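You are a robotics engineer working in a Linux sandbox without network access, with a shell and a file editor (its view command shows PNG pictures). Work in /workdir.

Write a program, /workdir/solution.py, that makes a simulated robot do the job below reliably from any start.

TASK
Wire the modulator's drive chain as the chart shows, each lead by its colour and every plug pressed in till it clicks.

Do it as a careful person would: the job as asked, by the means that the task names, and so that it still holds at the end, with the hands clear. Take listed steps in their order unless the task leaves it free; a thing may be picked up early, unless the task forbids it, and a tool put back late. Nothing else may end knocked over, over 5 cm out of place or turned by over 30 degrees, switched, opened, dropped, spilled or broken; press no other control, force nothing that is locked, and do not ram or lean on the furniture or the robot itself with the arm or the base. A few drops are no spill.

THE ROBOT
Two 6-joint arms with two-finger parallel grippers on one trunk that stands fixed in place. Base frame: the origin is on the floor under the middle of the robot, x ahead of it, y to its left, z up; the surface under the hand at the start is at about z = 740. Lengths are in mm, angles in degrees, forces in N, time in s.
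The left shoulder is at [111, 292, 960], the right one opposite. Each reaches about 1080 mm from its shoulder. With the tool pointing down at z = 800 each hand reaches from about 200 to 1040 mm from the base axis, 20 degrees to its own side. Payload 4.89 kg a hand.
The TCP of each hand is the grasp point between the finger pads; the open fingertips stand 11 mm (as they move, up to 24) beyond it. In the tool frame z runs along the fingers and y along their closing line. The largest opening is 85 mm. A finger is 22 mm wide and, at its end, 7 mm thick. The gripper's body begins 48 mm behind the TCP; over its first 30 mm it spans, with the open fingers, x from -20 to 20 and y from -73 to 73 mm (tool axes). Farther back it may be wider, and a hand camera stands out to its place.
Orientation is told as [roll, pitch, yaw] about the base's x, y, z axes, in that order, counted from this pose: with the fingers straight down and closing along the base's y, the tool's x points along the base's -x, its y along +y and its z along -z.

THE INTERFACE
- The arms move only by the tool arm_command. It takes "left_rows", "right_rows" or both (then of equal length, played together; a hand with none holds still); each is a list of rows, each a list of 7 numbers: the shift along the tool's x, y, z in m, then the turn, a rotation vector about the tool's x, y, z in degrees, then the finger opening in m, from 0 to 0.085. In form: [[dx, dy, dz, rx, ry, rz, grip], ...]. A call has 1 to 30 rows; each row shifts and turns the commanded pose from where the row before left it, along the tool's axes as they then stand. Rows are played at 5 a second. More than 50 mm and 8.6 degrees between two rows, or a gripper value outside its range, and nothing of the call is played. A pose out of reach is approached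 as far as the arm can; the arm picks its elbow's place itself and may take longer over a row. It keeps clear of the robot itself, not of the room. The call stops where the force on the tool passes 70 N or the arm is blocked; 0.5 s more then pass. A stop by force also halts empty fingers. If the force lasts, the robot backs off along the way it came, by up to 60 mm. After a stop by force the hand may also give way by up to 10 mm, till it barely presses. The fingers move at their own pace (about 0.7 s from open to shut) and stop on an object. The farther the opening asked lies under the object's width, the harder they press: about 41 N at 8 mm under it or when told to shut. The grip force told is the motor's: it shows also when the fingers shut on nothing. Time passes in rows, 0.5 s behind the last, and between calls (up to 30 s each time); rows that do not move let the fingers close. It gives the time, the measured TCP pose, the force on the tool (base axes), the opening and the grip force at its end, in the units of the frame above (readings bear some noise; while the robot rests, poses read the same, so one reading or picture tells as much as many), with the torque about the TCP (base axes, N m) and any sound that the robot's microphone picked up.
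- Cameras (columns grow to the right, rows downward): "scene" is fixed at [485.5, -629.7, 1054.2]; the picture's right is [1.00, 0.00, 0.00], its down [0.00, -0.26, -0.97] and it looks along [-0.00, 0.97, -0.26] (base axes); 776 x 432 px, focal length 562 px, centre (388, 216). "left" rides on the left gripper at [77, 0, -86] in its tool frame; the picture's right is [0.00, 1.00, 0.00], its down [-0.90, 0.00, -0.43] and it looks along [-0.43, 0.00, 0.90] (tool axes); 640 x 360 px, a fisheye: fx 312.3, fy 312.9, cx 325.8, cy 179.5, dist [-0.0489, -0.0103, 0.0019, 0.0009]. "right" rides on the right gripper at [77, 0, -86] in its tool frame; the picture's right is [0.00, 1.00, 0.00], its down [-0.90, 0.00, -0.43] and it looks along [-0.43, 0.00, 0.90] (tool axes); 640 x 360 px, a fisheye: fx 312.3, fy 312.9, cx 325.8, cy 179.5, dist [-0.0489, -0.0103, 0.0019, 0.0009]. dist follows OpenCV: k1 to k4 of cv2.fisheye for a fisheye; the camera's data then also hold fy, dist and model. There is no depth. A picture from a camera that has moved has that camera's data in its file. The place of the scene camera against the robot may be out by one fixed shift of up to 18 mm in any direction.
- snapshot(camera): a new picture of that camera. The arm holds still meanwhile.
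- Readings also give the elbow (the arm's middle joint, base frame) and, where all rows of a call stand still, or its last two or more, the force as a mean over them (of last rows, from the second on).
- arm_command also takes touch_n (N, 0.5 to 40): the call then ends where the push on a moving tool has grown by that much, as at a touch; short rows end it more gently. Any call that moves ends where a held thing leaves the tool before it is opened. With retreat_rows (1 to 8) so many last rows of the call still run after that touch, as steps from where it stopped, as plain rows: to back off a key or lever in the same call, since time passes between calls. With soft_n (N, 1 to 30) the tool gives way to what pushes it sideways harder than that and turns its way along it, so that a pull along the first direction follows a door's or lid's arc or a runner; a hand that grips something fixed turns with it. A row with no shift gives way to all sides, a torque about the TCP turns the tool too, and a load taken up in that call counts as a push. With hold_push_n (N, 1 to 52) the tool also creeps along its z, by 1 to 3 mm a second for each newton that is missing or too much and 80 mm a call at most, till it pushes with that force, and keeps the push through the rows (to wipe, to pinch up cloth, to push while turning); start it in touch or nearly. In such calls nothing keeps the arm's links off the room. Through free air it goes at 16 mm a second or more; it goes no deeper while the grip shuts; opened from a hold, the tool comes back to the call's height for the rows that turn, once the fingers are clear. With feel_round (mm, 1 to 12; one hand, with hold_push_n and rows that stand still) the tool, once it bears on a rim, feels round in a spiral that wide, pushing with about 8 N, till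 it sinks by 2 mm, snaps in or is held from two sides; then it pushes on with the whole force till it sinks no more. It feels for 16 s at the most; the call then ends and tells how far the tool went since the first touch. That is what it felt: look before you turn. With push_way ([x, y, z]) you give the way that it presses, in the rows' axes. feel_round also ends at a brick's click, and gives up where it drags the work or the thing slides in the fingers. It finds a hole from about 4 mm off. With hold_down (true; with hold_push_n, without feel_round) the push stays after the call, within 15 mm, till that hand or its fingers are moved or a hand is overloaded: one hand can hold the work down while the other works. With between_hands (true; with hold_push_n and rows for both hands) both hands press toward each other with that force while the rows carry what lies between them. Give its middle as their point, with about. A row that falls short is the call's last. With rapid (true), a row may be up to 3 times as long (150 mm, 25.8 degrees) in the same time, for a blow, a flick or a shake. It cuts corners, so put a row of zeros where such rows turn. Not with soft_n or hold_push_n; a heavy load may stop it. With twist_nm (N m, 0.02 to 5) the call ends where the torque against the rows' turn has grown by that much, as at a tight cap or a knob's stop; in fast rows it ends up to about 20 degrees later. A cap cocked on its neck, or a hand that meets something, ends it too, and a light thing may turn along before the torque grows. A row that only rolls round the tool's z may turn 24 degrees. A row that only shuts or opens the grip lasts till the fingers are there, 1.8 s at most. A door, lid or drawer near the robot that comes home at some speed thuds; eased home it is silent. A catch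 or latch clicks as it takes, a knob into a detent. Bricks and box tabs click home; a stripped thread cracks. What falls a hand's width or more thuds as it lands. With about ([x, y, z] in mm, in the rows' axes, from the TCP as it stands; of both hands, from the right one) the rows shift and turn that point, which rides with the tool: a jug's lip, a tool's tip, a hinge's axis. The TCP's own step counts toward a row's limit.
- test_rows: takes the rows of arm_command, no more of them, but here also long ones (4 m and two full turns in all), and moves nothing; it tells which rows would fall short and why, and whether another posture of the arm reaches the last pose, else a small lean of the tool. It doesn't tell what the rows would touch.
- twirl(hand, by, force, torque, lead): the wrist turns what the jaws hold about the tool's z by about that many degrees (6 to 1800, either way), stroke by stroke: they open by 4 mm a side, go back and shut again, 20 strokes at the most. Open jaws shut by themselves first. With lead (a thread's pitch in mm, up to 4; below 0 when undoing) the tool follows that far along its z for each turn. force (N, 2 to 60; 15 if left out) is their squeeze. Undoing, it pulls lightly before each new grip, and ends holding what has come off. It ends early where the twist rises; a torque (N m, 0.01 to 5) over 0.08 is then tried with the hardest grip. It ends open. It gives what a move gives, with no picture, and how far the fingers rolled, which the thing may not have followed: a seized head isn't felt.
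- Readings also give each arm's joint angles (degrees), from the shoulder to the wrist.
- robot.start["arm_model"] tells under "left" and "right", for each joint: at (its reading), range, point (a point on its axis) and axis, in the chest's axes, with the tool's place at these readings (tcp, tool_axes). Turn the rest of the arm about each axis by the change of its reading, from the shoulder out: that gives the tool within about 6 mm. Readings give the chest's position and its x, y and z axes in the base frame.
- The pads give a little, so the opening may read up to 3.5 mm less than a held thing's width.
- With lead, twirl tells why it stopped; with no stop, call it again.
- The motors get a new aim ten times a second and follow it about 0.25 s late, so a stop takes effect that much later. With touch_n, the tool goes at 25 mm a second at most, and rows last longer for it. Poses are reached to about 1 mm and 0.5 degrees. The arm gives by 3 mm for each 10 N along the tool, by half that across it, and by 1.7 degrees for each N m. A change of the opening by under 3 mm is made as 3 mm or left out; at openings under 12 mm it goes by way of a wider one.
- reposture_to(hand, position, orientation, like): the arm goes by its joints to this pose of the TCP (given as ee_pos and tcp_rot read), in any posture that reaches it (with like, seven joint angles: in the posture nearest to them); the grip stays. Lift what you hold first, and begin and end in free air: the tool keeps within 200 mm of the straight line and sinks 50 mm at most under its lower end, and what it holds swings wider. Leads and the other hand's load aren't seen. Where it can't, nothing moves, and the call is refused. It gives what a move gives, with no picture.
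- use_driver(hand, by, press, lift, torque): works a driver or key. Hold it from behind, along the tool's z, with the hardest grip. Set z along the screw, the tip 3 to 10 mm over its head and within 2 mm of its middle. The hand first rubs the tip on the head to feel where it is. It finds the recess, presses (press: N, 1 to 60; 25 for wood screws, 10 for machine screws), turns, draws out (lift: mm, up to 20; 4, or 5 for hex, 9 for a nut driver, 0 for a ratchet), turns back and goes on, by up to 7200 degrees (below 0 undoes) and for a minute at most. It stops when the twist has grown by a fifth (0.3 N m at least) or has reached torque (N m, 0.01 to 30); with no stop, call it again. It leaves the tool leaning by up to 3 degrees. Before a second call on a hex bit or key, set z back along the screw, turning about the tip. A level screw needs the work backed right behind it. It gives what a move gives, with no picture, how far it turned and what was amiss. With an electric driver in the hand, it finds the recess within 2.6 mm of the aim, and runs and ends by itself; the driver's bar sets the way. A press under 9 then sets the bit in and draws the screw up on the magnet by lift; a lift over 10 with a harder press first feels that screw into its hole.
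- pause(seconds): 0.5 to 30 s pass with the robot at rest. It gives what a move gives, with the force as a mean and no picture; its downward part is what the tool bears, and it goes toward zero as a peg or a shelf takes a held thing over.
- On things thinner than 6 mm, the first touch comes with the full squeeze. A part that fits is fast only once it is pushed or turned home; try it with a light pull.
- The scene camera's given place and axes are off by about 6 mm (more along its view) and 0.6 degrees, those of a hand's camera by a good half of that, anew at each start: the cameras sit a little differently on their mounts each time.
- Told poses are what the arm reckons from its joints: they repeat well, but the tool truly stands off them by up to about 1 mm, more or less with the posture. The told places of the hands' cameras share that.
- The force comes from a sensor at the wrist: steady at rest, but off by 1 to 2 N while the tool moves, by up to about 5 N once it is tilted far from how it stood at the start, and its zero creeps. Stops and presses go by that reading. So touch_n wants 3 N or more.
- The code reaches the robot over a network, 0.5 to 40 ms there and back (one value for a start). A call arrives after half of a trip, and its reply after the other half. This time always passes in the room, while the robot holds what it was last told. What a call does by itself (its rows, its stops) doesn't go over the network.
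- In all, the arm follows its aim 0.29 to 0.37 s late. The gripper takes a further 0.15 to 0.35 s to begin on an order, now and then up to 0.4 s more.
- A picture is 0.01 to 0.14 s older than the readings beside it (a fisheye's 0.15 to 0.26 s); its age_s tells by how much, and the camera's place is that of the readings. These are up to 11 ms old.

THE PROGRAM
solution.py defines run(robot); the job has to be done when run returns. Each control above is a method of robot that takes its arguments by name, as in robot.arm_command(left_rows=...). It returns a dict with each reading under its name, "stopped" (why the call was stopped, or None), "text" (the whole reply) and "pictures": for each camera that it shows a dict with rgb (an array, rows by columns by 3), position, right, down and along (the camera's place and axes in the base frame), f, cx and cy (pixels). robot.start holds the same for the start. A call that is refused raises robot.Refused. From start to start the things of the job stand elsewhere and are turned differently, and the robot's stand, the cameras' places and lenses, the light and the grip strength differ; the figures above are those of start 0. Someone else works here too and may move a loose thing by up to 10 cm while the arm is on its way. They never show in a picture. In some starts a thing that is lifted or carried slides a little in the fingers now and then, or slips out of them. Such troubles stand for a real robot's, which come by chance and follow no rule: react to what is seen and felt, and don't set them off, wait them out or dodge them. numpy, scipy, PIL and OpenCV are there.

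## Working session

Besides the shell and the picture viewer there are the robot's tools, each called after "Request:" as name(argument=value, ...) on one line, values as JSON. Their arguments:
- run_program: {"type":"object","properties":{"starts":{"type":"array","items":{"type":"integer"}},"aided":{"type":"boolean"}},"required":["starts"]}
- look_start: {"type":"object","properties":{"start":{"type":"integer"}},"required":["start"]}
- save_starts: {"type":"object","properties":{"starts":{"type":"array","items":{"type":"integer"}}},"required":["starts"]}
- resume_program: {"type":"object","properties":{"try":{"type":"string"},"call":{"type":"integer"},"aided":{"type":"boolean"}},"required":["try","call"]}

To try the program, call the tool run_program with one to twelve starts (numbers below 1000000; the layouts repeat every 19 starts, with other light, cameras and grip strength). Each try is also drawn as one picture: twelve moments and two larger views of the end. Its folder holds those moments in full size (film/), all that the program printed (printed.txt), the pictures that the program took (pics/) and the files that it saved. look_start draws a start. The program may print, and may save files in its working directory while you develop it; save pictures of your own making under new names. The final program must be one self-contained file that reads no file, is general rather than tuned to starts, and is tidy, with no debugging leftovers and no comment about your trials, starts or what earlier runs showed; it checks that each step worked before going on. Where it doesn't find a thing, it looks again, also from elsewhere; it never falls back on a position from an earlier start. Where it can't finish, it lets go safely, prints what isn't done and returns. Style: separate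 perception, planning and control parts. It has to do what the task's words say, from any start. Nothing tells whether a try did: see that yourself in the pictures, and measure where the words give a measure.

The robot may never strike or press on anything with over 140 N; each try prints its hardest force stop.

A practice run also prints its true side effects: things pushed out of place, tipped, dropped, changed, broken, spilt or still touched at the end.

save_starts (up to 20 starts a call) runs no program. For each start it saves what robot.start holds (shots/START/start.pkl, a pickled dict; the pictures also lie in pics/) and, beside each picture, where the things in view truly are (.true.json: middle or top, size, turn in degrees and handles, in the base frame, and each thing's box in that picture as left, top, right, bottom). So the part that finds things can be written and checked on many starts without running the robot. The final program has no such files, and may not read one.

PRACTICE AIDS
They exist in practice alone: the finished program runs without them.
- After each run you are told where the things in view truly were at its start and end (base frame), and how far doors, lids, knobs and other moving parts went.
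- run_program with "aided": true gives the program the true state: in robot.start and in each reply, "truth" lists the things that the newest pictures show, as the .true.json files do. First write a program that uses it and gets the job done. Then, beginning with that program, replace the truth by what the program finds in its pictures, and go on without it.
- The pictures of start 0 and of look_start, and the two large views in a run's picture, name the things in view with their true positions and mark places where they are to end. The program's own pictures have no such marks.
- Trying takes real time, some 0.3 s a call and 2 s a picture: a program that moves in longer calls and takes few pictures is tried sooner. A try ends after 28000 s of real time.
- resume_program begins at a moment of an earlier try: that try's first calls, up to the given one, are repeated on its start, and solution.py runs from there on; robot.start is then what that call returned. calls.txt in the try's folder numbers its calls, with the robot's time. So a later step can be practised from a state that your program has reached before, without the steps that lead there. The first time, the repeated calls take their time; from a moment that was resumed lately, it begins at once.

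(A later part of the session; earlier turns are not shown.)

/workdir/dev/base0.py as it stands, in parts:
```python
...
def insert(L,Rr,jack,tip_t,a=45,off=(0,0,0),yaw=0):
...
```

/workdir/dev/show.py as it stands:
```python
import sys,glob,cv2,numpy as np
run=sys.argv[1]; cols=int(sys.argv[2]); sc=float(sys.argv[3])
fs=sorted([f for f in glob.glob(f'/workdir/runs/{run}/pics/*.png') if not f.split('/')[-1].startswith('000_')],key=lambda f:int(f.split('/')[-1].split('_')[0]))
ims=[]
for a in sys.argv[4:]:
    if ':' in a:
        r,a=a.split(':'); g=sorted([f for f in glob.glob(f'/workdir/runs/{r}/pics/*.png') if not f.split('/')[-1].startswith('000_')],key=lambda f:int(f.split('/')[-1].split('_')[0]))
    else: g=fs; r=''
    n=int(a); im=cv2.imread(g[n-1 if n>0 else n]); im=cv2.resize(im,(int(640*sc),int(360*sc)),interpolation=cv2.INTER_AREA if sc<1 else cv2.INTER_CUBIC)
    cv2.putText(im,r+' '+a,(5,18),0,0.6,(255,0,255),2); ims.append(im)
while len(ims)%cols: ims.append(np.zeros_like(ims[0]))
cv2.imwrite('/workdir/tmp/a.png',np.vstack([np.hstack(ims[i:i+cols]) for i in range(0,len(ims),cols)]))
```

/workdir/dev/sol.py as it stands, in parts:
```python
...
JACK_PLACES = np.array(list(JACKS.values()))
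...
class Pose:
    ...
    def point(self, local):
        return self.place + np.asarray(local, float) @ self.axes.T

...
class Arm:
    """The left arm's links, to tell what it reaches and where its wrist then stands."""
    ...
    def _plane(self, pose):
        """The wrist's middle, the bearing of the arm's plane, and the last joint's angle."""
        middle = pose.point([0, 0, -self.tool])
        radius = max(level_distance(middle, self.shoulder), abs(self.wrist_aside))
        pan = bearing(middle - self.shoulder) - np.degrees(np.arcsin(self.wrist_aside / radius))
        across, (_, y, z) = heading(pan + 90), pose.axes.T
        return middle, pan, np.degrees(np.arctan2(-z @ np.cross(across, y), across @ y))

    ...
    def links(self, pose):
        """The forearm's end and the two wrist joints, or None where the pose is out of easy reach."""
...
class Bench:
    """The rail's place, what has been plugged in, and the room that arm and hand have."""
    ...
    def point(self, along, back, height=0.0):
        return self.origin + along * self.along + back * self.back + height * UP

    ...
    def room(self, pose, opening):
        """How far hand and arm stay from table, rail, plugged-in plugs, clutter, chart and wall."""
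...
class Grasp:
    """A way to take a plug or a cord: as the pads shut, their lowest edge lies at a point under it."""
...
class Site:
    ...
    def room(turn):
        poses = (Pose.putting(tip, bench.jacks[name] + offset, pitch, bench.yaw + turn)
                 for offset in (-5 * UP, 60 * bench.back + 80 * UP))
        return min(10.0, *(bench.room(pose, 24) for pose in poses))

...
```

```bash
cd /workdir; sed -E 's/^t([0-9]+) c([0-9]+) /\1 c\2 /' runs/012_start8/log.txt | cut -c1-200
```

```text
27 c17 p8 rail [662.9 441.0 775.6] 0.02
35 c23 p11 survey {r:[[136 -194 -23] [87 -172 -23]], y:[[564 -251 9] [511 -258 8]], g:[[432 -285 -12] [380 -273 -13]], b:[[-115 -160 -1] [-62 -162 0]], w:[[221 -158 9] [274 -150 7]]}
49 c27 p13 inspect red [136.0 -193.5 9.1] -23.6 rise 2.6 0.87
58 c31 p13 touch True 1.13 pitch 45.0 yaw -23.6 cost 0.00 14.0
60 c33 p13 grip 14.1
60 c34 p14 held 0.00 0.64
60 c34 p14 landing attenuator in [350.8 -227.0]
94 c43 p15 top -0.27
111 c54 p16  probe [0.00 0.00] depth 4.5 force [-1.39 0.43 14.2]
119 c59 p16    ! stopped in row 3 (left hand): the held thing left the tool; the commanded pose is now the measured one [] None
119 c59 p16 press False last None None [-0.12 0.01 1.92] 7.2
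125 c62 p16 RESULT r1 NOCLICK
133 c68 p19 survey {r:[[318 -127 27]], y:[[564 -251 9] [511 -258 8]], g:[[432 -285 -12] [380 -273 -12]], b:[[-115 -160 -1] [-62 -162 0]], w:[[220 -158 9] [274 -150 8]]}
146 c72 p21 inspect red [317.9 -127.3 7.5] 27.5 rise 2.6 0.84
156 c76 p21 touch True 1.06 pitch 45.0 yaw 37.5 cost 5.0 14.0
159 c78 p21 grip 14.1
159 c79 p22 held 1.00 0.55
191 c84 p22 top -0.07
209 c95 p23  probe [0.00 0.00] depth 4.7 force [-1.65 -1.36 14.7]
227 c106 p23 press True last 30.5 16.9 [-1.13 -0.03 16.7] 6.8
233 c109 p23 RESULT r2 ok
241 c115 p26 survey {y:[[510 -258 8] [564 -251 10]], g:[[379 -273 -13] [432 -285 -12]], b:[[-116 -160 0] [-63 -162 0]], w:[[220 -158 8] [274 -150 10]]}
252 c119 p28 inspect yellow [510.5 -258.2 8.8] 9.4 rise 0.96 0.67
261 c123 p28 touch True 0.88 pitch 45.0 yaw 9.4 cost 0.00 14.0
264 c125 p28 grip 13.7
264 c126 p29 held 0.50 0.56
264 c126 p29 landing switch in [24.6 -220.8]
299 c135 p30 top 0.20
316 c145 p31  probe [0.00 0.00] depth 4.5 force [-2.1 -1.96 14.2]
324 c150 p31    ! stopped in row 3 (left hand): the held thing left the tool; the commanded pose is now the measured one [] None
324 c150 p31 press False last None None [-0.32 -0.22 2.0] 5.7
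330 c153 p31 RESULT y1 NOCLICK
337 c159 p34 survey {y:[[53 -138 -9]], g:[[379 -273 -12] [432 -285 -12]], b:[[-63 -163 0] [-116 -160 0]], w:[[220 -158 8] [273 -150 11]]}
349 c163 p36 inspect yellow [53.1 -137.6 9.3] -11.1 rise -5.8 0.80
357 c167 p36 touch True 1.08 pitch 45.0 yaw -1.09 cost 5.0 14.0
360 c169 p36 grip 14.1
360 c170 p37 held 1.50 0.68
394 c175 p37 top -0.65
412 c186 p38  probe [0.00 0.00] depth 4.5 force [-1.91 0.35 15.0]
428 c196 p38 press True last 34.2 18.7 [0.15 -0.15 16.5] 1.90
434 c199 p38 RESULT y2 ok
442 c205 p41 survey {g:[[380 -273 -11] [432 -286 -12]], b:[[-62 -162 0] [-115 -160 0]], w:[[221 -158 9] [274 -150 8]]}
452 c209 p43 inspect green [380.0 -273.2 7.3] -12.8 rise 0.46 0.78
461 c213 p43 touch True 1.21 pitch 45.0 yaw -12.8 cost 0.00 14.0
463 c215 p43 grip 14.1
463 c216 p44 held 0.50 0.52
463 c216 p44 landing switch gate [125.8 -227.0]
497 c225 p45 top -0.69
514 c235 p46  probe [0.00 0.00] depth 4.3 force [-0.64 -0.45 13.7]
544 c254 p46 press False last 33.2 59.9 [-5.0 -1.37 59.9] 1.50
551 c257 p46 RESULT g1 NOCLICK
558 c263 p49 survey {g:[[128 -138 18]], b:[[-62 -162 0] [-115 -160 0]], w:[[220 -158 9] [274 -150 8]]}
569 c267 p51 inspect green [128.1 -137.8 8.7] 17.8 rise -2.8 0.83
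577 c271 p51 touch True 1.27 pitch 36.0 yaw 17.8 cost 6.3 14.0
580 c273 p51 grip 13.7
580 c274 p52 held 0.50 0.71
613 c279 p52 top -0.58
629 c289 p53  probe [0.00 0.00] depth 4.5 force [-2.8 -1.38 13.9]
645 c299 p53 press True last 33.2 16.6 [-0.20 1.58 14.7] 5.7
650 c302 p53 RESULT g2 ok
658 c308 p56 survey {b:[[-62 -162 -2] [-115 -160 0]], w:[[220 -158 8] [274 -149 8]]}
666 c312 p58 inspect white [273.9 -150.0 6.4] 8.8 rise 2.2 0.63
675 c316 p58 touch True 1.03 pitch 45.0 yaw 8.8 cost 0.00 14.0
677 c318 p58 grip 14.1
677 c319 p59 held -0.50 0.28
677 c319 p59 RESULT w SETBACK: the plug doesn't sit well in the fingers
700 c331 p62 survey {b:[[-63 -162 -2] [-116 -160 0]], w:[[224 -160 -28] [352 -196 9]]}
709 c335 p64 inspect white [223.7 -159.7 9.6] -28.0 rise 1.84 0.77
709 c335 p64 shift to [146.0 -185.0] -360.0
718 c339 p64 touch False -0.40 pitch 0.00 yaw -28.0 cost 0.47 14.0
720 c340 p64 grip 13.7
733 c347 p65 RESULT w shifted
741 c353 p68 survey {b:[[-115 -160 0] [-62 -162 0]], w:[[147 -191 -11] [347 -193 61]]}
750 c357 p70 inspect white [348.8 -193.2 8.0] 64.8 rise 4.0 0.68
761 c361 p70 touch True 0.93 pitch 45.0 yaw 64.8 cost 0.00 14.0
763 c363 p70 grip 14.1
763 c364 p71 held -1.00 0.37
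763 c364 p71 landing amplifier out [513.4 -220.8]
798 c373 p72 top 1.06
815 c384 p73  probe [0.00 0.00] depth 5.5 force [-3.5 2.1 12.4]
824 c389 p73    ! stopped in row 3 (left hand): the held thing left the tool; the commanded pose is now the measured one [] None
824 c389 p73 press False last None None [-0.45 0.22 1.93] 5.7
830 c392 p73 RESULT w1 NOCLICK
837 c398 p76 survey {b:[[-115 -160 -1] [-62 -162 0]], w:[[510 -149 3]]}
845 c402 p78 inspect white [508.6 -148.7 8.8] 4.9 rise -0.92 0.61
854 c406 p78 touch True 0.98 pitch 45.0 yaw 4.9 cost 0.00 14.0
856 c408 p78 grip 14.1
856 c409 p79 held 0.50 0.27
856 c409 p79 RESULT w SETBACK: the plug doesn't sit well in the fingers
878 c421 p82 survey {b:[[-63 -162 0] [-115 -160 0]], w:[[436 -192 -13]]}
887 c425 p84 inspect white [435.8 -192.1 7.2] -16.2 rise -0.25 0.64
887 c425 p84 shift to [506.0 -170.0] -336.7
896 c429 p84 touch False -0.10 pitch 0.00 yaw -16.2 cost 2.1 14.0
897 c430 p84 grip 13.7
914 c437 p85 RESULT w shifted
921 c443 p88 survey {b:[[-116 -160 -1] [-63 -162 0]], w:[[373 -45 -91]]}
929 c447 p90 RESULT w SETBACK: no plug lies there
941 c455 p93 survey {b:[[-115 -160 0] [-62 -162 0]], w:[[512 -178 9]]}
950 c459 p95 inspect white [511.5 -178.3 8.5] 10.1 rise -0.81 0.62
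959 c463 p95 touch True 1.28 pitch 45.0 yaw 10.1 cost 0.00 14.0
961 c465 p95 grip 13.7
961 c466 p96 held 0.00 0.29
961 c466 p96 RESULT w SETBACK: the plug doesn't sit well in the fingers
983 c478 p99 survey {b:[[-63 -162 0] [-116 -160 -1]], w:[[434 -193 -15]]}
992 c482 p101 inspect white [433.6 -193.6 6.8] -16.6 rise 1.68 0.65
992 c482 p101 shift to [506.0 -170.0] -336.7
1001 c486 p101 touch False 0.14 pitch -20.0 yaw -16.6 cost 3.9 14.0
1003 c487 p101 grip 13.7
1019 c494 p102 RESULT w shifted
1028 c500 p105 survey {b:[[-63 -162 0] [-116 -160 0]], w:[[509 -173 6]]}
1036 c504 p107 inspect white [507.9 -172.8 8.4] 7.6 rise -1.38 0.62
1045 c508 p107 touch True 1.01 pitch 45.0 yaw 7.6 cost 0.00 14.0
1047 c510 p107 grip 13.7
1047 c511 p108 held 0.00 0.27
1047 c511 p108 RESULT w SETBACK: the plug doesn't sit well in the fingers
1069 c523 p111 survey {b:[[-62 -162 0] [-116 -160 -1]], w:[[432 -193 -15]]}
1077 c527 p113 inspect white [432.4 -193.4 7.8] -16.4 rise 1.69 0.64
1077 c527 p113 shift to [506.0 -170.0] -336.7
1085 c531 p113 touch False -0.60 pitch 0.00 yaw -16.4 cost 2.1 14.0
1087 c532 p113 grip 13.7
1103 c539 p114 RESULT w shifted
1111 c545 p117 survey {b:[[-62 -162 0] [-115 -160 0]], w:[[508 -173 5]]}
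1119 c549 p119 inspect white [508.0 -172.7 9.0] 7.2 rise -1.50 0.60
1128 c553 p119 touch True 1.14 pitch 45.0 yaw 7.2 cost 0.00 14.0
1131 c555 p119 grip 13.7
1131 c556 p120 held 0.50 0.27
1131 c556 p120 RESULT w SETBACK: the plug doesn't sit well in the fingers
1152 c568 p123 survey {b:[[-62 -162 -2] [-116 -160 -1]], w:[[432 -194 -15]]}
1161 c572 p125 inspect white [431.7 -194.1 6.8] -15.9 rise 2.1 0.65
1161 c572 p125 shift to [506.0 -170.0] -336.7
1169 c576 p125 touch False -0.60 pitch 0.00 yaw -15.9 cost 1.99 14.0
1171 c577 p125 grip 13.7
1188 c584 p126 RESULT w shifted
1195 c590 p129 survey {b:[[-115 -160 -1] [-62 -163 0]], w:[[508 -174 8]]}
1202 c594 p131 inspect blue [-116.2 -160.2 7.7] 0.62 rise 1.83 0.67
1202 c594 p131 RESULT b SETBACK: the fingers can't get at the plug
1214 c602 p134 survey {b:[[-62 -162 0] [-115 -160 0]], w:[[508 -173 7]]}
1223 c606 p136 inspect blue [-63.0 -162.5 8.0] 0.59 rise 3.2 0.72
1223 c606 p136 shift to [50.0 -185.0] -360.0
1236 c610 p136    ! stopped in row 10 (left hand): the arm was blocked; the commanded pose is now the measured one [the left forearm leant on something, up to 84 N ] None
1236 c610 p136 RESULT LEANT
1236 c610 p136 touch True 10.5 pitch -35.0 yaw 18.6 cost 12.7 14.0
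1236 c610 p136 RESULT b SETBACK: something lies under a finger
1237 c611 p136    ! None [the left forearm leant on something, up to 56 N ] None
1237 c611 p136 RESULT LEANT
1240 c612 p136    ! None [the left forearm leant on something, up to 54 N ] None
1240 c612 p136 RESULT LEANT
1252 c618 p139 survey {b:[[-115 -160 0] [-63 -162 0]], w:[[508 -173 7]]}
1260 c622 p141 inspect blue [-116.2 -160.0 7.8] -1.24 rise -0.46 0.67
1260 c622 p141 RESULT b SETBACK: the fingers can't get at the plug
1272 c630 p144 survey {b:[[-62 -162 -1] [-116 -160 -1]], w:[[508 -173 7]]}
1281 c634 p146 inspect blue [-62.9 -162.3 7.9] -1.21 rise 0.74 0.73
1281 c634 p146 shift to [50.0 -185.0] -360.0
1294 c638 p146 touch False 2.7 pitch -35.0 yaw 33.8 cost 17.5 14.0
1296 c639 p146 grip 14.1
1311 c646 p147 RESULT b shifted
1320 c652 p150 survey {b:[[52 -200 18] [-126 -218 -20]], w:[[507 -174 8]]}
1328 c656 p152 inspect blue [51.6 -200.8 9.1] 17.0 rise 4.1 0.79
1337 c660 p152 touch True 1.47 pitch 45.0 yaw -3.0 cost 10.0 14.0
1339 c662 p152 grip 14.4
1339 c663 p153 held 1.50 0.26
1339 c663 p153 RESULT b SETBACK: the plug doesn't sit well in the fingers
1362 c675 p156 survey {b:[[136 -195 47] [-123 -216 -48]], w:[[508 -174 7]]}
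1370 c679 p158 inspect blue [-121.2 -214.4 8.2] -48.8 rise -3.3 0.66
1370 c679 p158 shift to [50.0 -185.0] -360.0
1381 c683 p158 touch False 0.09 pitch 48.0 yaw -66.8 cost 15.3 14.0
1383 c684 p158 grip 13.7
1403 c691 p159 RESULT b shifted
1410 c697 p162 survey {b:[[134 -192 28] [51 -207 20]], w:[[508 -173 7]]}
1419 c701 p164 inspect blue [50.7 -207.5 7.9] 19.5 rise 3.4 0.81
1428 c705 p164 touch True 1.03 pitch 45.0 yaw -0.50 cost 10.0 14.0
1430 c707 p164 grip 13.7
1430 c708 p165 held 3.0 0.55
1430 c708 p165 landing switch out [225.4 -220.8]
1463 c717 p166 top -0.23
1480 c728 p167  probe [0.00 0.00] depth 5.4 force [-2.8 -1.03 14.3]
1488 c733 p167    ! stopped in row 3 (left hand): the held thing left the tool; the commanded pose is now the measured one [] None
1488 c733 p167 press False last None None [-0.31 -0.21 1.11] 5.7
1494 c736 p167 RESULT b1 NOCLICK
1501 c742 p170 survey {b:[[220 -142 29]], w:[[386 -45 88]]}
1510 c746 p172 inspect blue [219.9 -141.3 8.2] 29.0 rise 3.7 0.76
1520 c750 p172 touch True 1.01 pitch 45.0 yaw 29.0 cost 0.00 14.0
1522 c752 p172 grip 14.1
1522 c753 p173 held 0.00 0.70
1535 c756 p173 RESULT b SETBACK: the hand didn't get there: stopped in row 7 (left hand): the force on 
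1562 c768 p176 survey {b:[[146 -195 -46]], w:[[508 -174 6]]}
1571 c772 p178 inspect blue [146.6 -195.2 7.7] -45.4 rise 1.47 0.83
1571 c772 p178 shift to [218.0 -170.0] -336.7
1581 c776 p178 touch False 0.14 pitch -20.0 yaw -45.4 cost 3.4 14.0
1582 c777 p178 grip 14.1
1599 c784 p179 RESULT b shifted
1607 c790 p182 survey {b:[[219 -171 -15]], w:[[508 -174 9]]}
1615 c794 p184 inspect blue [218.8 -171.1 8.3] -16.0 rise 3.8 0.81
1624 c798 p184 touch True 1.34 pitch 45.0 yaw -16.0 cost 0.00 14.0
1626 c800 p184 grip 13.7
1626 c801 p185 held 0.00 0.47
1640 c804 p185 RESULT b SETBACK: the hand didn't get there: stopped in row 8 (left hand): the force on 
1667 c816 p188 survey {b:[[145 -193 -59]], w:[[508 -174 5]]}
1675 c820 p190 inspect blue [144.5 -193.4 7.3] -59.4 rise 0.88 0.84
1675 c820 p190 shift to [218.0 -170.0] -336.7
1685 c824 p190 touch False -0.20 pitch 0.00 yaw -59.4 cost 6.5 14.0
1687 c825 p190 grip 13.7
1704 c832 p191 RESULT b shifted
1712 c838 p194 survey {b:[[221 -172 -26]], w:[[508 -173 5]]}
1720 c842 p196 inspect blue [220.8 -172.1 7.8] -25.4 rise 3.6 0.81
1730 c846 p196 touch True 1.14 pitch 45.0 yaw -25.4 cost 0.00 14.0
1732 c848 p196 grip 14.1
1732 c849 p197 held 0.00 0.55
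1748 c852 p197 RESULT b SETBACK: the hand didn't get there: stopped in row 11 (left hand): the force on
1779 c864 p200 survey {b:[[146 -195 -58]], w:[[507 -174 7]]}
1787 c868 p202 inspect blue [145.6 -195.4 8.2] -58.5 rise 2.1 0.82
1787 c868 p202 shift to [218.0 -170.0] -336.7
1797 c872 p202 touch False 0.03 pitch 20.0 yaw -58.5 cost 6.7 14.0
1799 c873 p202 grip 13.7
1815 c880 p203 RESULT b shifted
1823 c886 p206 survey {b:[[221 -176 -20]], w:[[507 -174 8]]}
1831 c890 p208 inspect blue [220.9 -176.7 7.8] -21.2 rise 3.1 0.81
1840 c894 p208 touch True 1.14 pitch 45.0 yaw -21.2 cost 0.25 14.0
1842 c896 p208 grip 14.1
1842 c897 p209 held -0.50 0.51
1859 c900 p209 RESULT b SETBACK: the hand didn't get there: stopped in row 12 (left hand): the force on
1890 c912 p212 survey {b:[[147 -195 -52]], w:[[508 -174 9]]}
1898 c916 p214 inspect blue [146.3 -194.9 8.0] -53.6 rise 2.6 0.84
1898 c916 p214 shift to [218.0 -170.0] -336.7
1908 c920 p214 touch False 0.23 pitch 20.0 yaw -35.6 cost 12.8 14.0
1909 c921 p214 grip 14.1
1926 c928 p215 RESULT b shifted
1934 c934 p218 survey {b:[[223 -168 -13]], w:[[508 -174 7]]}
1942 c938 p220 inspect blue [222.0 -167.8 8.1] -14.1 rise 2.1 0.79
1951 c942 p220 touch True 1.14 pitch 45.0 yaw -14.1 cost 3.5 14.0
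1953 c944 p220 grip 14.1
1953 c945 p221 held -0.50 0.60
1969 c948 p221 RESULT b SETBACK: the hand didn't get there: stopped in row 11 (left hand): the force on
2000 c960 p224 survey {b:[[148 -196 -47]], w:[[507 -174 8]]}
```

```bash
cd /workdir; python3 dev/show.py 012_start8 3 0.8 45 46 47 59 152 170 173 -2 -1; cat > dev/t2.py <<'E'
import sys,pickle,numpy as np
sys.path.insert(0,'dev'); from sol import *
np.set_printoptions(precision=0,suppress=True)
st=pickle.load(open(f'shots/8/start.pkl','rb'))
b=Bench(np.array([[663,441-d,776.] for d in JACK_PLACES]),Arm(st))
for yaw in (18.6,33.8):
  g=Grasp(b.point(-63,-157,14),-35,yaw,32,14); print(b.arm.links(g.pose),b.arm._plane(g.pose),b.room(g.pose,32))
E
python3 dev/t2.py
```

```text
[[232. 521. 922.]
 [300. 414. 922.]
 [370. 458. 978.]] (array([370., 458., 978.]), np.float64(32.38732216270951), np.float64(-11.365612111006879)) 4.841370608594545
[[259. 505. 921.]
 [312. 390. 921.]
 [387. 424. 978.]] (array([387., 424., 978.]), np.float64(24.9035015328382), np.float64(7.306851432168807)) 21.254525950142877
```

View /workdir/tmp/a.png

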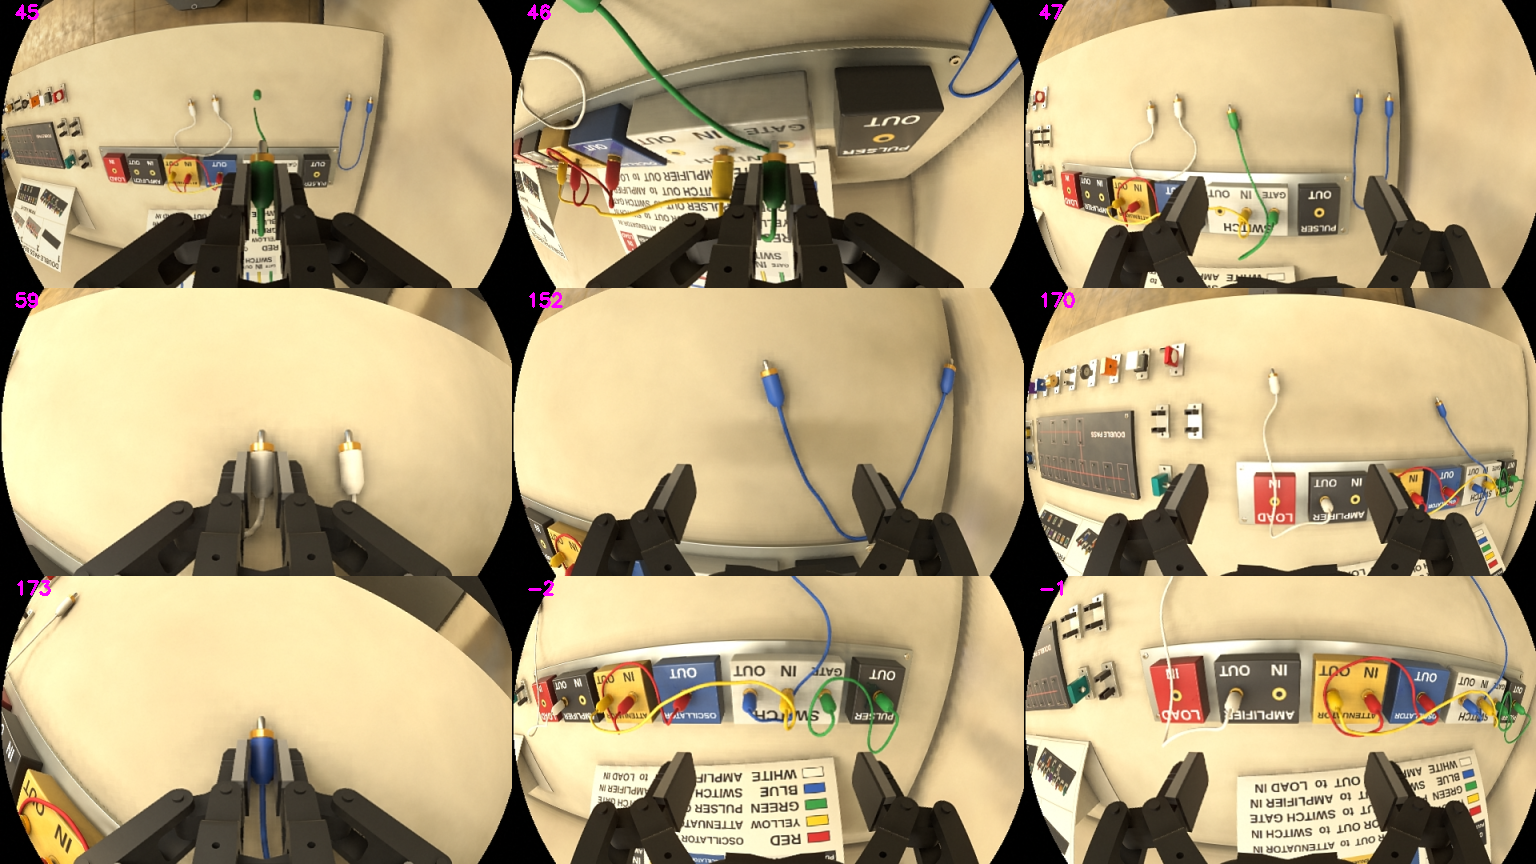

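```bash
cd /workdir && wc -l src/*.py && cat src/00_head.py src/10_geometry.py
```

```text
   48 src/00_head.py
  210 src/10_geometry.py
   95 src/20_rail.py
  209 src/30_plugs.py
  289 src/40_plan.py
   76 src/50_hand.py
  102 src/60_scout.py
  275 src/70_job.py
 1304 total
"""Wires the modulator's drive chain: five coax leads, each into the two jacks that the chart gives.

The left hand does the work with its own camera. It takes a lying plug with its fingers leaning by
45 degrees, turns a quarter turn so that the pin points down, feels for the hole, sets the plug in
and presses on its back till it clicks. A plug that can't be taken where it lies is moved first.
Lengths are in mm, angles in degrees, forces in N, and places in the base frame.
"""

from functools import lru_cache

import cv2
import numpy as np
from scipy.optimize import least_squares
from scipy.spatial.transform import Rotation

# The modules' jacks along the rail, by their distance from the first one.
JACKS = {
    "pulser out": 0.0, "switch gate": 65.0, "switch in": 105.0, "switch out": 145.0,
    "oscillator out": 217.5, "attenuator in": 290.0, "attenuator out": 330.0,
    "amplifier in": 387.0, "amplifier out": 433.0, "load in": 505.0,
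}
CHART = {
    "red": ("oscillator out", "attenuator in"),
    "yellow": ("attenuator out", "switch in"),
    "green": ("pulser out", "switch gate"),
    "blue": ("switch out", "amplifier in"),
    "white": ("amplifier out", "load in"),
}
JACK_PLACES = np.array(list(JACKS.values()))

TABLE_Z = 740.0
MODULE_HEIGHT, MODULE_DEPTH, RING_HEIGHT = 36.0, 74.0, 1.8
PLATE_HEIGHT, PLATE_DEPTH = 4.0, 104.0

# From the first jack: the table's left edge and the wall beside it; from the row: the front edge.
LEFT_EDGE, LEFT_WALL, FRONT_EDGE = -135.0, -160.0, -323.0

# A plug, measured from its pin's tip: the gold collar, then the coloured body and its taper.
PLUG_LENGTH, PLUG_RADIUS, END_RADIUS = 40.0, 7.0, 3.5
COLLAR_FROM, COLLAR_TO, TAPER_FROM = 10.0, 15.0, 34.5
CORD_LENGTH, CORD_RADIUS = 320.0, 1.7

# The hand, in the tool frame.
CAMERA_PLACE = np.array([77.0, 0.0, -86.0])
CAMERA_PITCH = 25.5
PAD_HALF, PAD_END, WIDE_OPEN = 11.0, 24.0, 85.0
LINK_RADIUS = 60.0
GRIP_BEHIND_TIP = 31.0


# ----------------------------------------------------------------------------------------------
# Geometry
# ----------------------------------------------------------------------------------------------

UP = np.array([0.0, 0.0, 1.0])
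TOOL_DOWN = np.diag([-1.0, 1.0, -1.0])


def unit(v):
    v = np.asarray(v, float)
    return v / (np.linalg.norm(v, axis=-1, keepdims=True) + 1e-12)


def heading(degrees):
    """The level unit vector at this angle from the base's x."""
    return np.array([np.cos(np.radians(degrees)), np.sin(np.radians(degrees)), 0.0])


def bearing(v):
    return float(np.degrees(np.arctan2(v[1], v[0])))


def wrap(degrees):
    return (degrees + 180.0) % 360.0 - 180.0


def ramp(value, low, high):
    return np.clip((value - low) / (high - low), 0.0, 1.0)


def level_distance(a, b):
    return np.linalg.norm((np.asarray(a) - b)[..., :2], axis=-1)


class Pose:
    """The TCP's place and the hand's angles; a positive pitch leans the fingers toward the camera's side."""

    def __init__(self, place, pitch, yaw, roll=0.0):
        self.place = np.array(place, float)
        self.pitch, self.yaw, self.roll = self.angles = np.array([pitch, yaw, roll], float)
        self.axes = Rotation.from_euler("xyz", [roll, pitch, yaw], degrees=True).as_matrix() @ TOOL_DOWN

    @classmethod
    def putting(cls, local, point, *angles):
        """The pose at these angles that puts a point of the tool frame at a point in space."""
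        pose = cls(point, *angles)
        return pose.moved(-pose.axes @ local)

    def point(self, local):
        return self.place + np.asarray(local, float) @ self.axes.T

    def moved(self, by):
        return Pose(self.place + by, *self.angles)

    def toward(self, other, part):
        return Pose(self.place + part * (other.place - self.place), *(self.angles + part * (other.angles - self.angles)))

    def turn_to(self, other):
        """The rotation vector (degrees, in this pose's axes) that leads to the other's axes."""
        return Rotation.from_matrix(self.axes.T @ other.axes).as_rotvec(degrees=True)

    def steps_through(self, poses, step, turn_step):
        """Even steps from this pose through the others."""
        steps = []
        for start, end in zip([self, *poses], poses):
            count = max(1.0, np.linalg.norm(end.place - start.place) / step,
                        np.linalg.norm(end.angles - start.angles) / turn_step)
            steps += [start.toward(end, part) for part in np.linspace(0, 1, int(np.ceil(count)) + 1)[1:]]
        return steps


class Arm:
    """The left arm's links, to tell what it reaches and where its wrist then stands."""

    def __init__(self, start):
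        model, chest_axes = start["arm_model"]["left"], np.array(start["chest axes"], float)
        points = np.array(start["chest position"]) + np.array([*model["point"], model["tcp"]]) @ chest_axes
        axes = np.array(model["axis"]) @ chest_axes
        across = axes[1]
        self.shoulder = points[0]
        self.fore_aside, self.wrist_aside = (points[4:6] - points[0]) @ across
        self.span = sum(np.linalg.norm(np.cross(points[b] - points[a], across)) for a, b in ((1, 3), (3, 4)))
        self.wrist, self.tool = np.abs(axes[5:] @ (points[7] - points[5]))

    def _plane(self, pose):
        """The wrist's middle, the bearing of the arm's plane, and the last joint's angle."""
        middle = pose.point([0, 0, -self.tool])
        radius = max(level_distance(middle, self.shoulder), abs(self.wrist_aside))
        pan = bearing(middle - self.shoulder) - np.degrees(np.arcsin(self.wrist_aside / radius))
        across, (_, y, z) = heading(pan + 90), pose.axes.T
        return middle, pan, np.degrees(np.arctan2(-z @ np.cross(across, y), across @ y))

    def untwisted(self, pose):
        """The same pose with its yaw counted the way that the last joint has to turn."""
        _, pan, twist = self._plane(pose)
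        return Pose(pose.place, pose.pitch, pan + twist + wrap(pose.yaw - pan - twist), pose.roll)

    def links(self, pose):
        """The forearm's end and the two wrist joints, or None where the pose is out of easy reach."""
        middle, pan, twist = self._plane(pose)
        across = heading(pan + 90)
        joint = middle - self.wrist * unit(np.cross(pose.axes[:, 2], across))
        stretch = np.linalg.norm(np.cross(joint - self.shoulder, across))
        if abs(twist) > 168 or not 160 < stretch < self.span - 12 or level_distance(middle, self.shoulder) < 200:
            return None
        return np.array([joint + (self.fore_aside - self.wrist_aside) * across, joint, middle])


def pad_end(opening):
    return PAD_END - 13.0 * (opening / WIDE_OPEN) ** 2


def hand_boxes(opening):
    """The hand as boxes (low corner, high corner) in the tool frame; the fingers' boxes come first."""
    half, end = opening / 2.0, pad_end(opening)
    boxes = []
    for x, y0, y1, z0, z1 in ((PAD_HALF, half, half + 7.5, end - 20, end),
                              (PAD_HALF, half, half + 12, end - 40, end - 16),
                              (15, half, half + 25, end - 62, end - 38),
                              (20, half + 8, max(half + 32, 50), end - 80, end - 50)):
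        boxes += [((-x, y0, z0), (x, y1, z1)), ((-x, -y1, z0), (x, -y0, z1))]
    boxes += [((-20, -68, -100), (20, 68, -56)), ((-38, -38, -240), (38, 38, -100)),
              ((-55, -22, -122), (-34, 22, -84)), ((38, -22, -125), (100, 22, -84))]
    return np.array(boxes, float)


def box_points(box, spacing):
    ticks = [np.linspace(a, b, int(np.ceil((b - a) / spacing)) + 1) for a, b in zip(*box)]
    return np.stack(np.meshgrid(*ticks), -1).reshape(-1, 3)


@lru_cache(maxsize=None)
def hand_points(opening):
    """Points all over the pads, and all over the rest of the hand."""
    boxes = hand_boxes(opening)
    return (np.vstack([box_points(box, 6.0) for box in boxes[:4]]),
            np.vstack([box_points(box, 15.0) for box in boxes[4:]]))


class View:
    """A fisheye picture with its camera, corrected by the mount's error (shift, turn, zoom)."""

    def __init__(self, picture, mount=None):
        self.picture = picture
        self.maps = {}
        mount = np.zeros(7) if mount is None else mount
        told = np.array([picture["right"], picture["down"], picture["along"]], float).T
        u, _, vt = np.linalg.svd(told)
        told = u @ vt
        self.eye = np.asarray(picture["position"], float) + told @ mount[:3]
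        self.axes = told @ Rotation.from_rotvec(mount[3:6], degrees=True).as_matrix()
        self.focal = np.array([picture["f"], picture["fy"]], float) * (1.0 + mount[6] / 100.0)
        self.centre = np.array([picture["cx"], picture["cy"]], float)
        self.dist = np.asarray(picture["dist"], float)

    @property
    def rgb(self):
        return np.asarray(self.picture["rgb"], np.float32)

    def _stretch(self, angle):
        k, a2 = self.dist, angle * angle
        return 1.0 + a2 * (k[0] + a2 * (k[1] + a2 * (k[2] + a2 * k[3])))

    def project(self, points):
        local = (np.asarray(points, float) - self.eye) @ self.axes
        aside = np.hypot(local[..., 0], local[..., 1]) + 1e-9
        angle = np.minimum(np.arctan2(aside, local[..., 2]), 1.5)
        return self.centre + self.focal * local[..., :2] * (angle * self._stretch(angle) / aside)[..., None]

    def rays(self, pixels):
        flat = (np.asarray(pixels, float) - self.centre) / self.focal
        radius = np.linalg.norm(flat, axis=-1) + 1e-12
        angle = radius
        for _ in range(8):
            angle = radius / self._stretch(np.minimum(angle, 1.5))
        local = np.concatenate([flat * (np.sin(angle) / radius)[..., None], np.cos(angle)[..., None]], -1)
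        return local @ self.axes.T

    def on_level(self, pixels, z):
        rays = self.rays(pixels)
        return self.eye + rays * ((z - self.eye[2]) / np.minimum(rays[..., 2], -1e-3))[..., None]

    def shows(self, points, margin=4.0):
        pixels = self.project(points)
        size = np.array(self.picture["rgb"].shape[1::-1])
        inside = np.all((pixels > margin) & (pixels < size - 1 - margin), axis=-1)
        return inside & (np.linalg.norm(pixels - size / 2.0, axis=-1) < 0.485 * size[0] - margin)

    def sample(self, image, points):
        """The values of an image of this view at a grid of points in space."""
        pixels = self.project(points).astype(np.float32)
        flat = pixels.reshape(-1, pixels.shape[-2], 2) if pixels.ndim > 2 else pixels.reshape(1, -1, 2)
        values = cv2.remap(image, flat[..., 0], flat[..., 1], cv2.INTER_LINEAR)
        return values.reshape(pixels.shape[:-1] + image.shape[2:])


def level_grid(x_range, y_range, z, step):
    """Points on a level plane; rows run along x and columns along y."""
    x, y = np.meshgrid(np.arange(*x_range, step), np.arange(*y_range, step), indexing="ij")
    return np.stack([x, y, np.full_like(x, z, dtype=float)], -1).astype(float)


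def peaks(score, floor, apart):
    """Rows and columns of the local maxima above the floor, best first."""
    top = cv2.dilate(score, np.ones((2 * apart + 1, 2 * apart + 1), np.uint8))
    rows, cols = np.nonzero((score >= top) & (score > floor))
    order = np.argsort(-score[rows, cols])
    return rows[order], cols[order]
```

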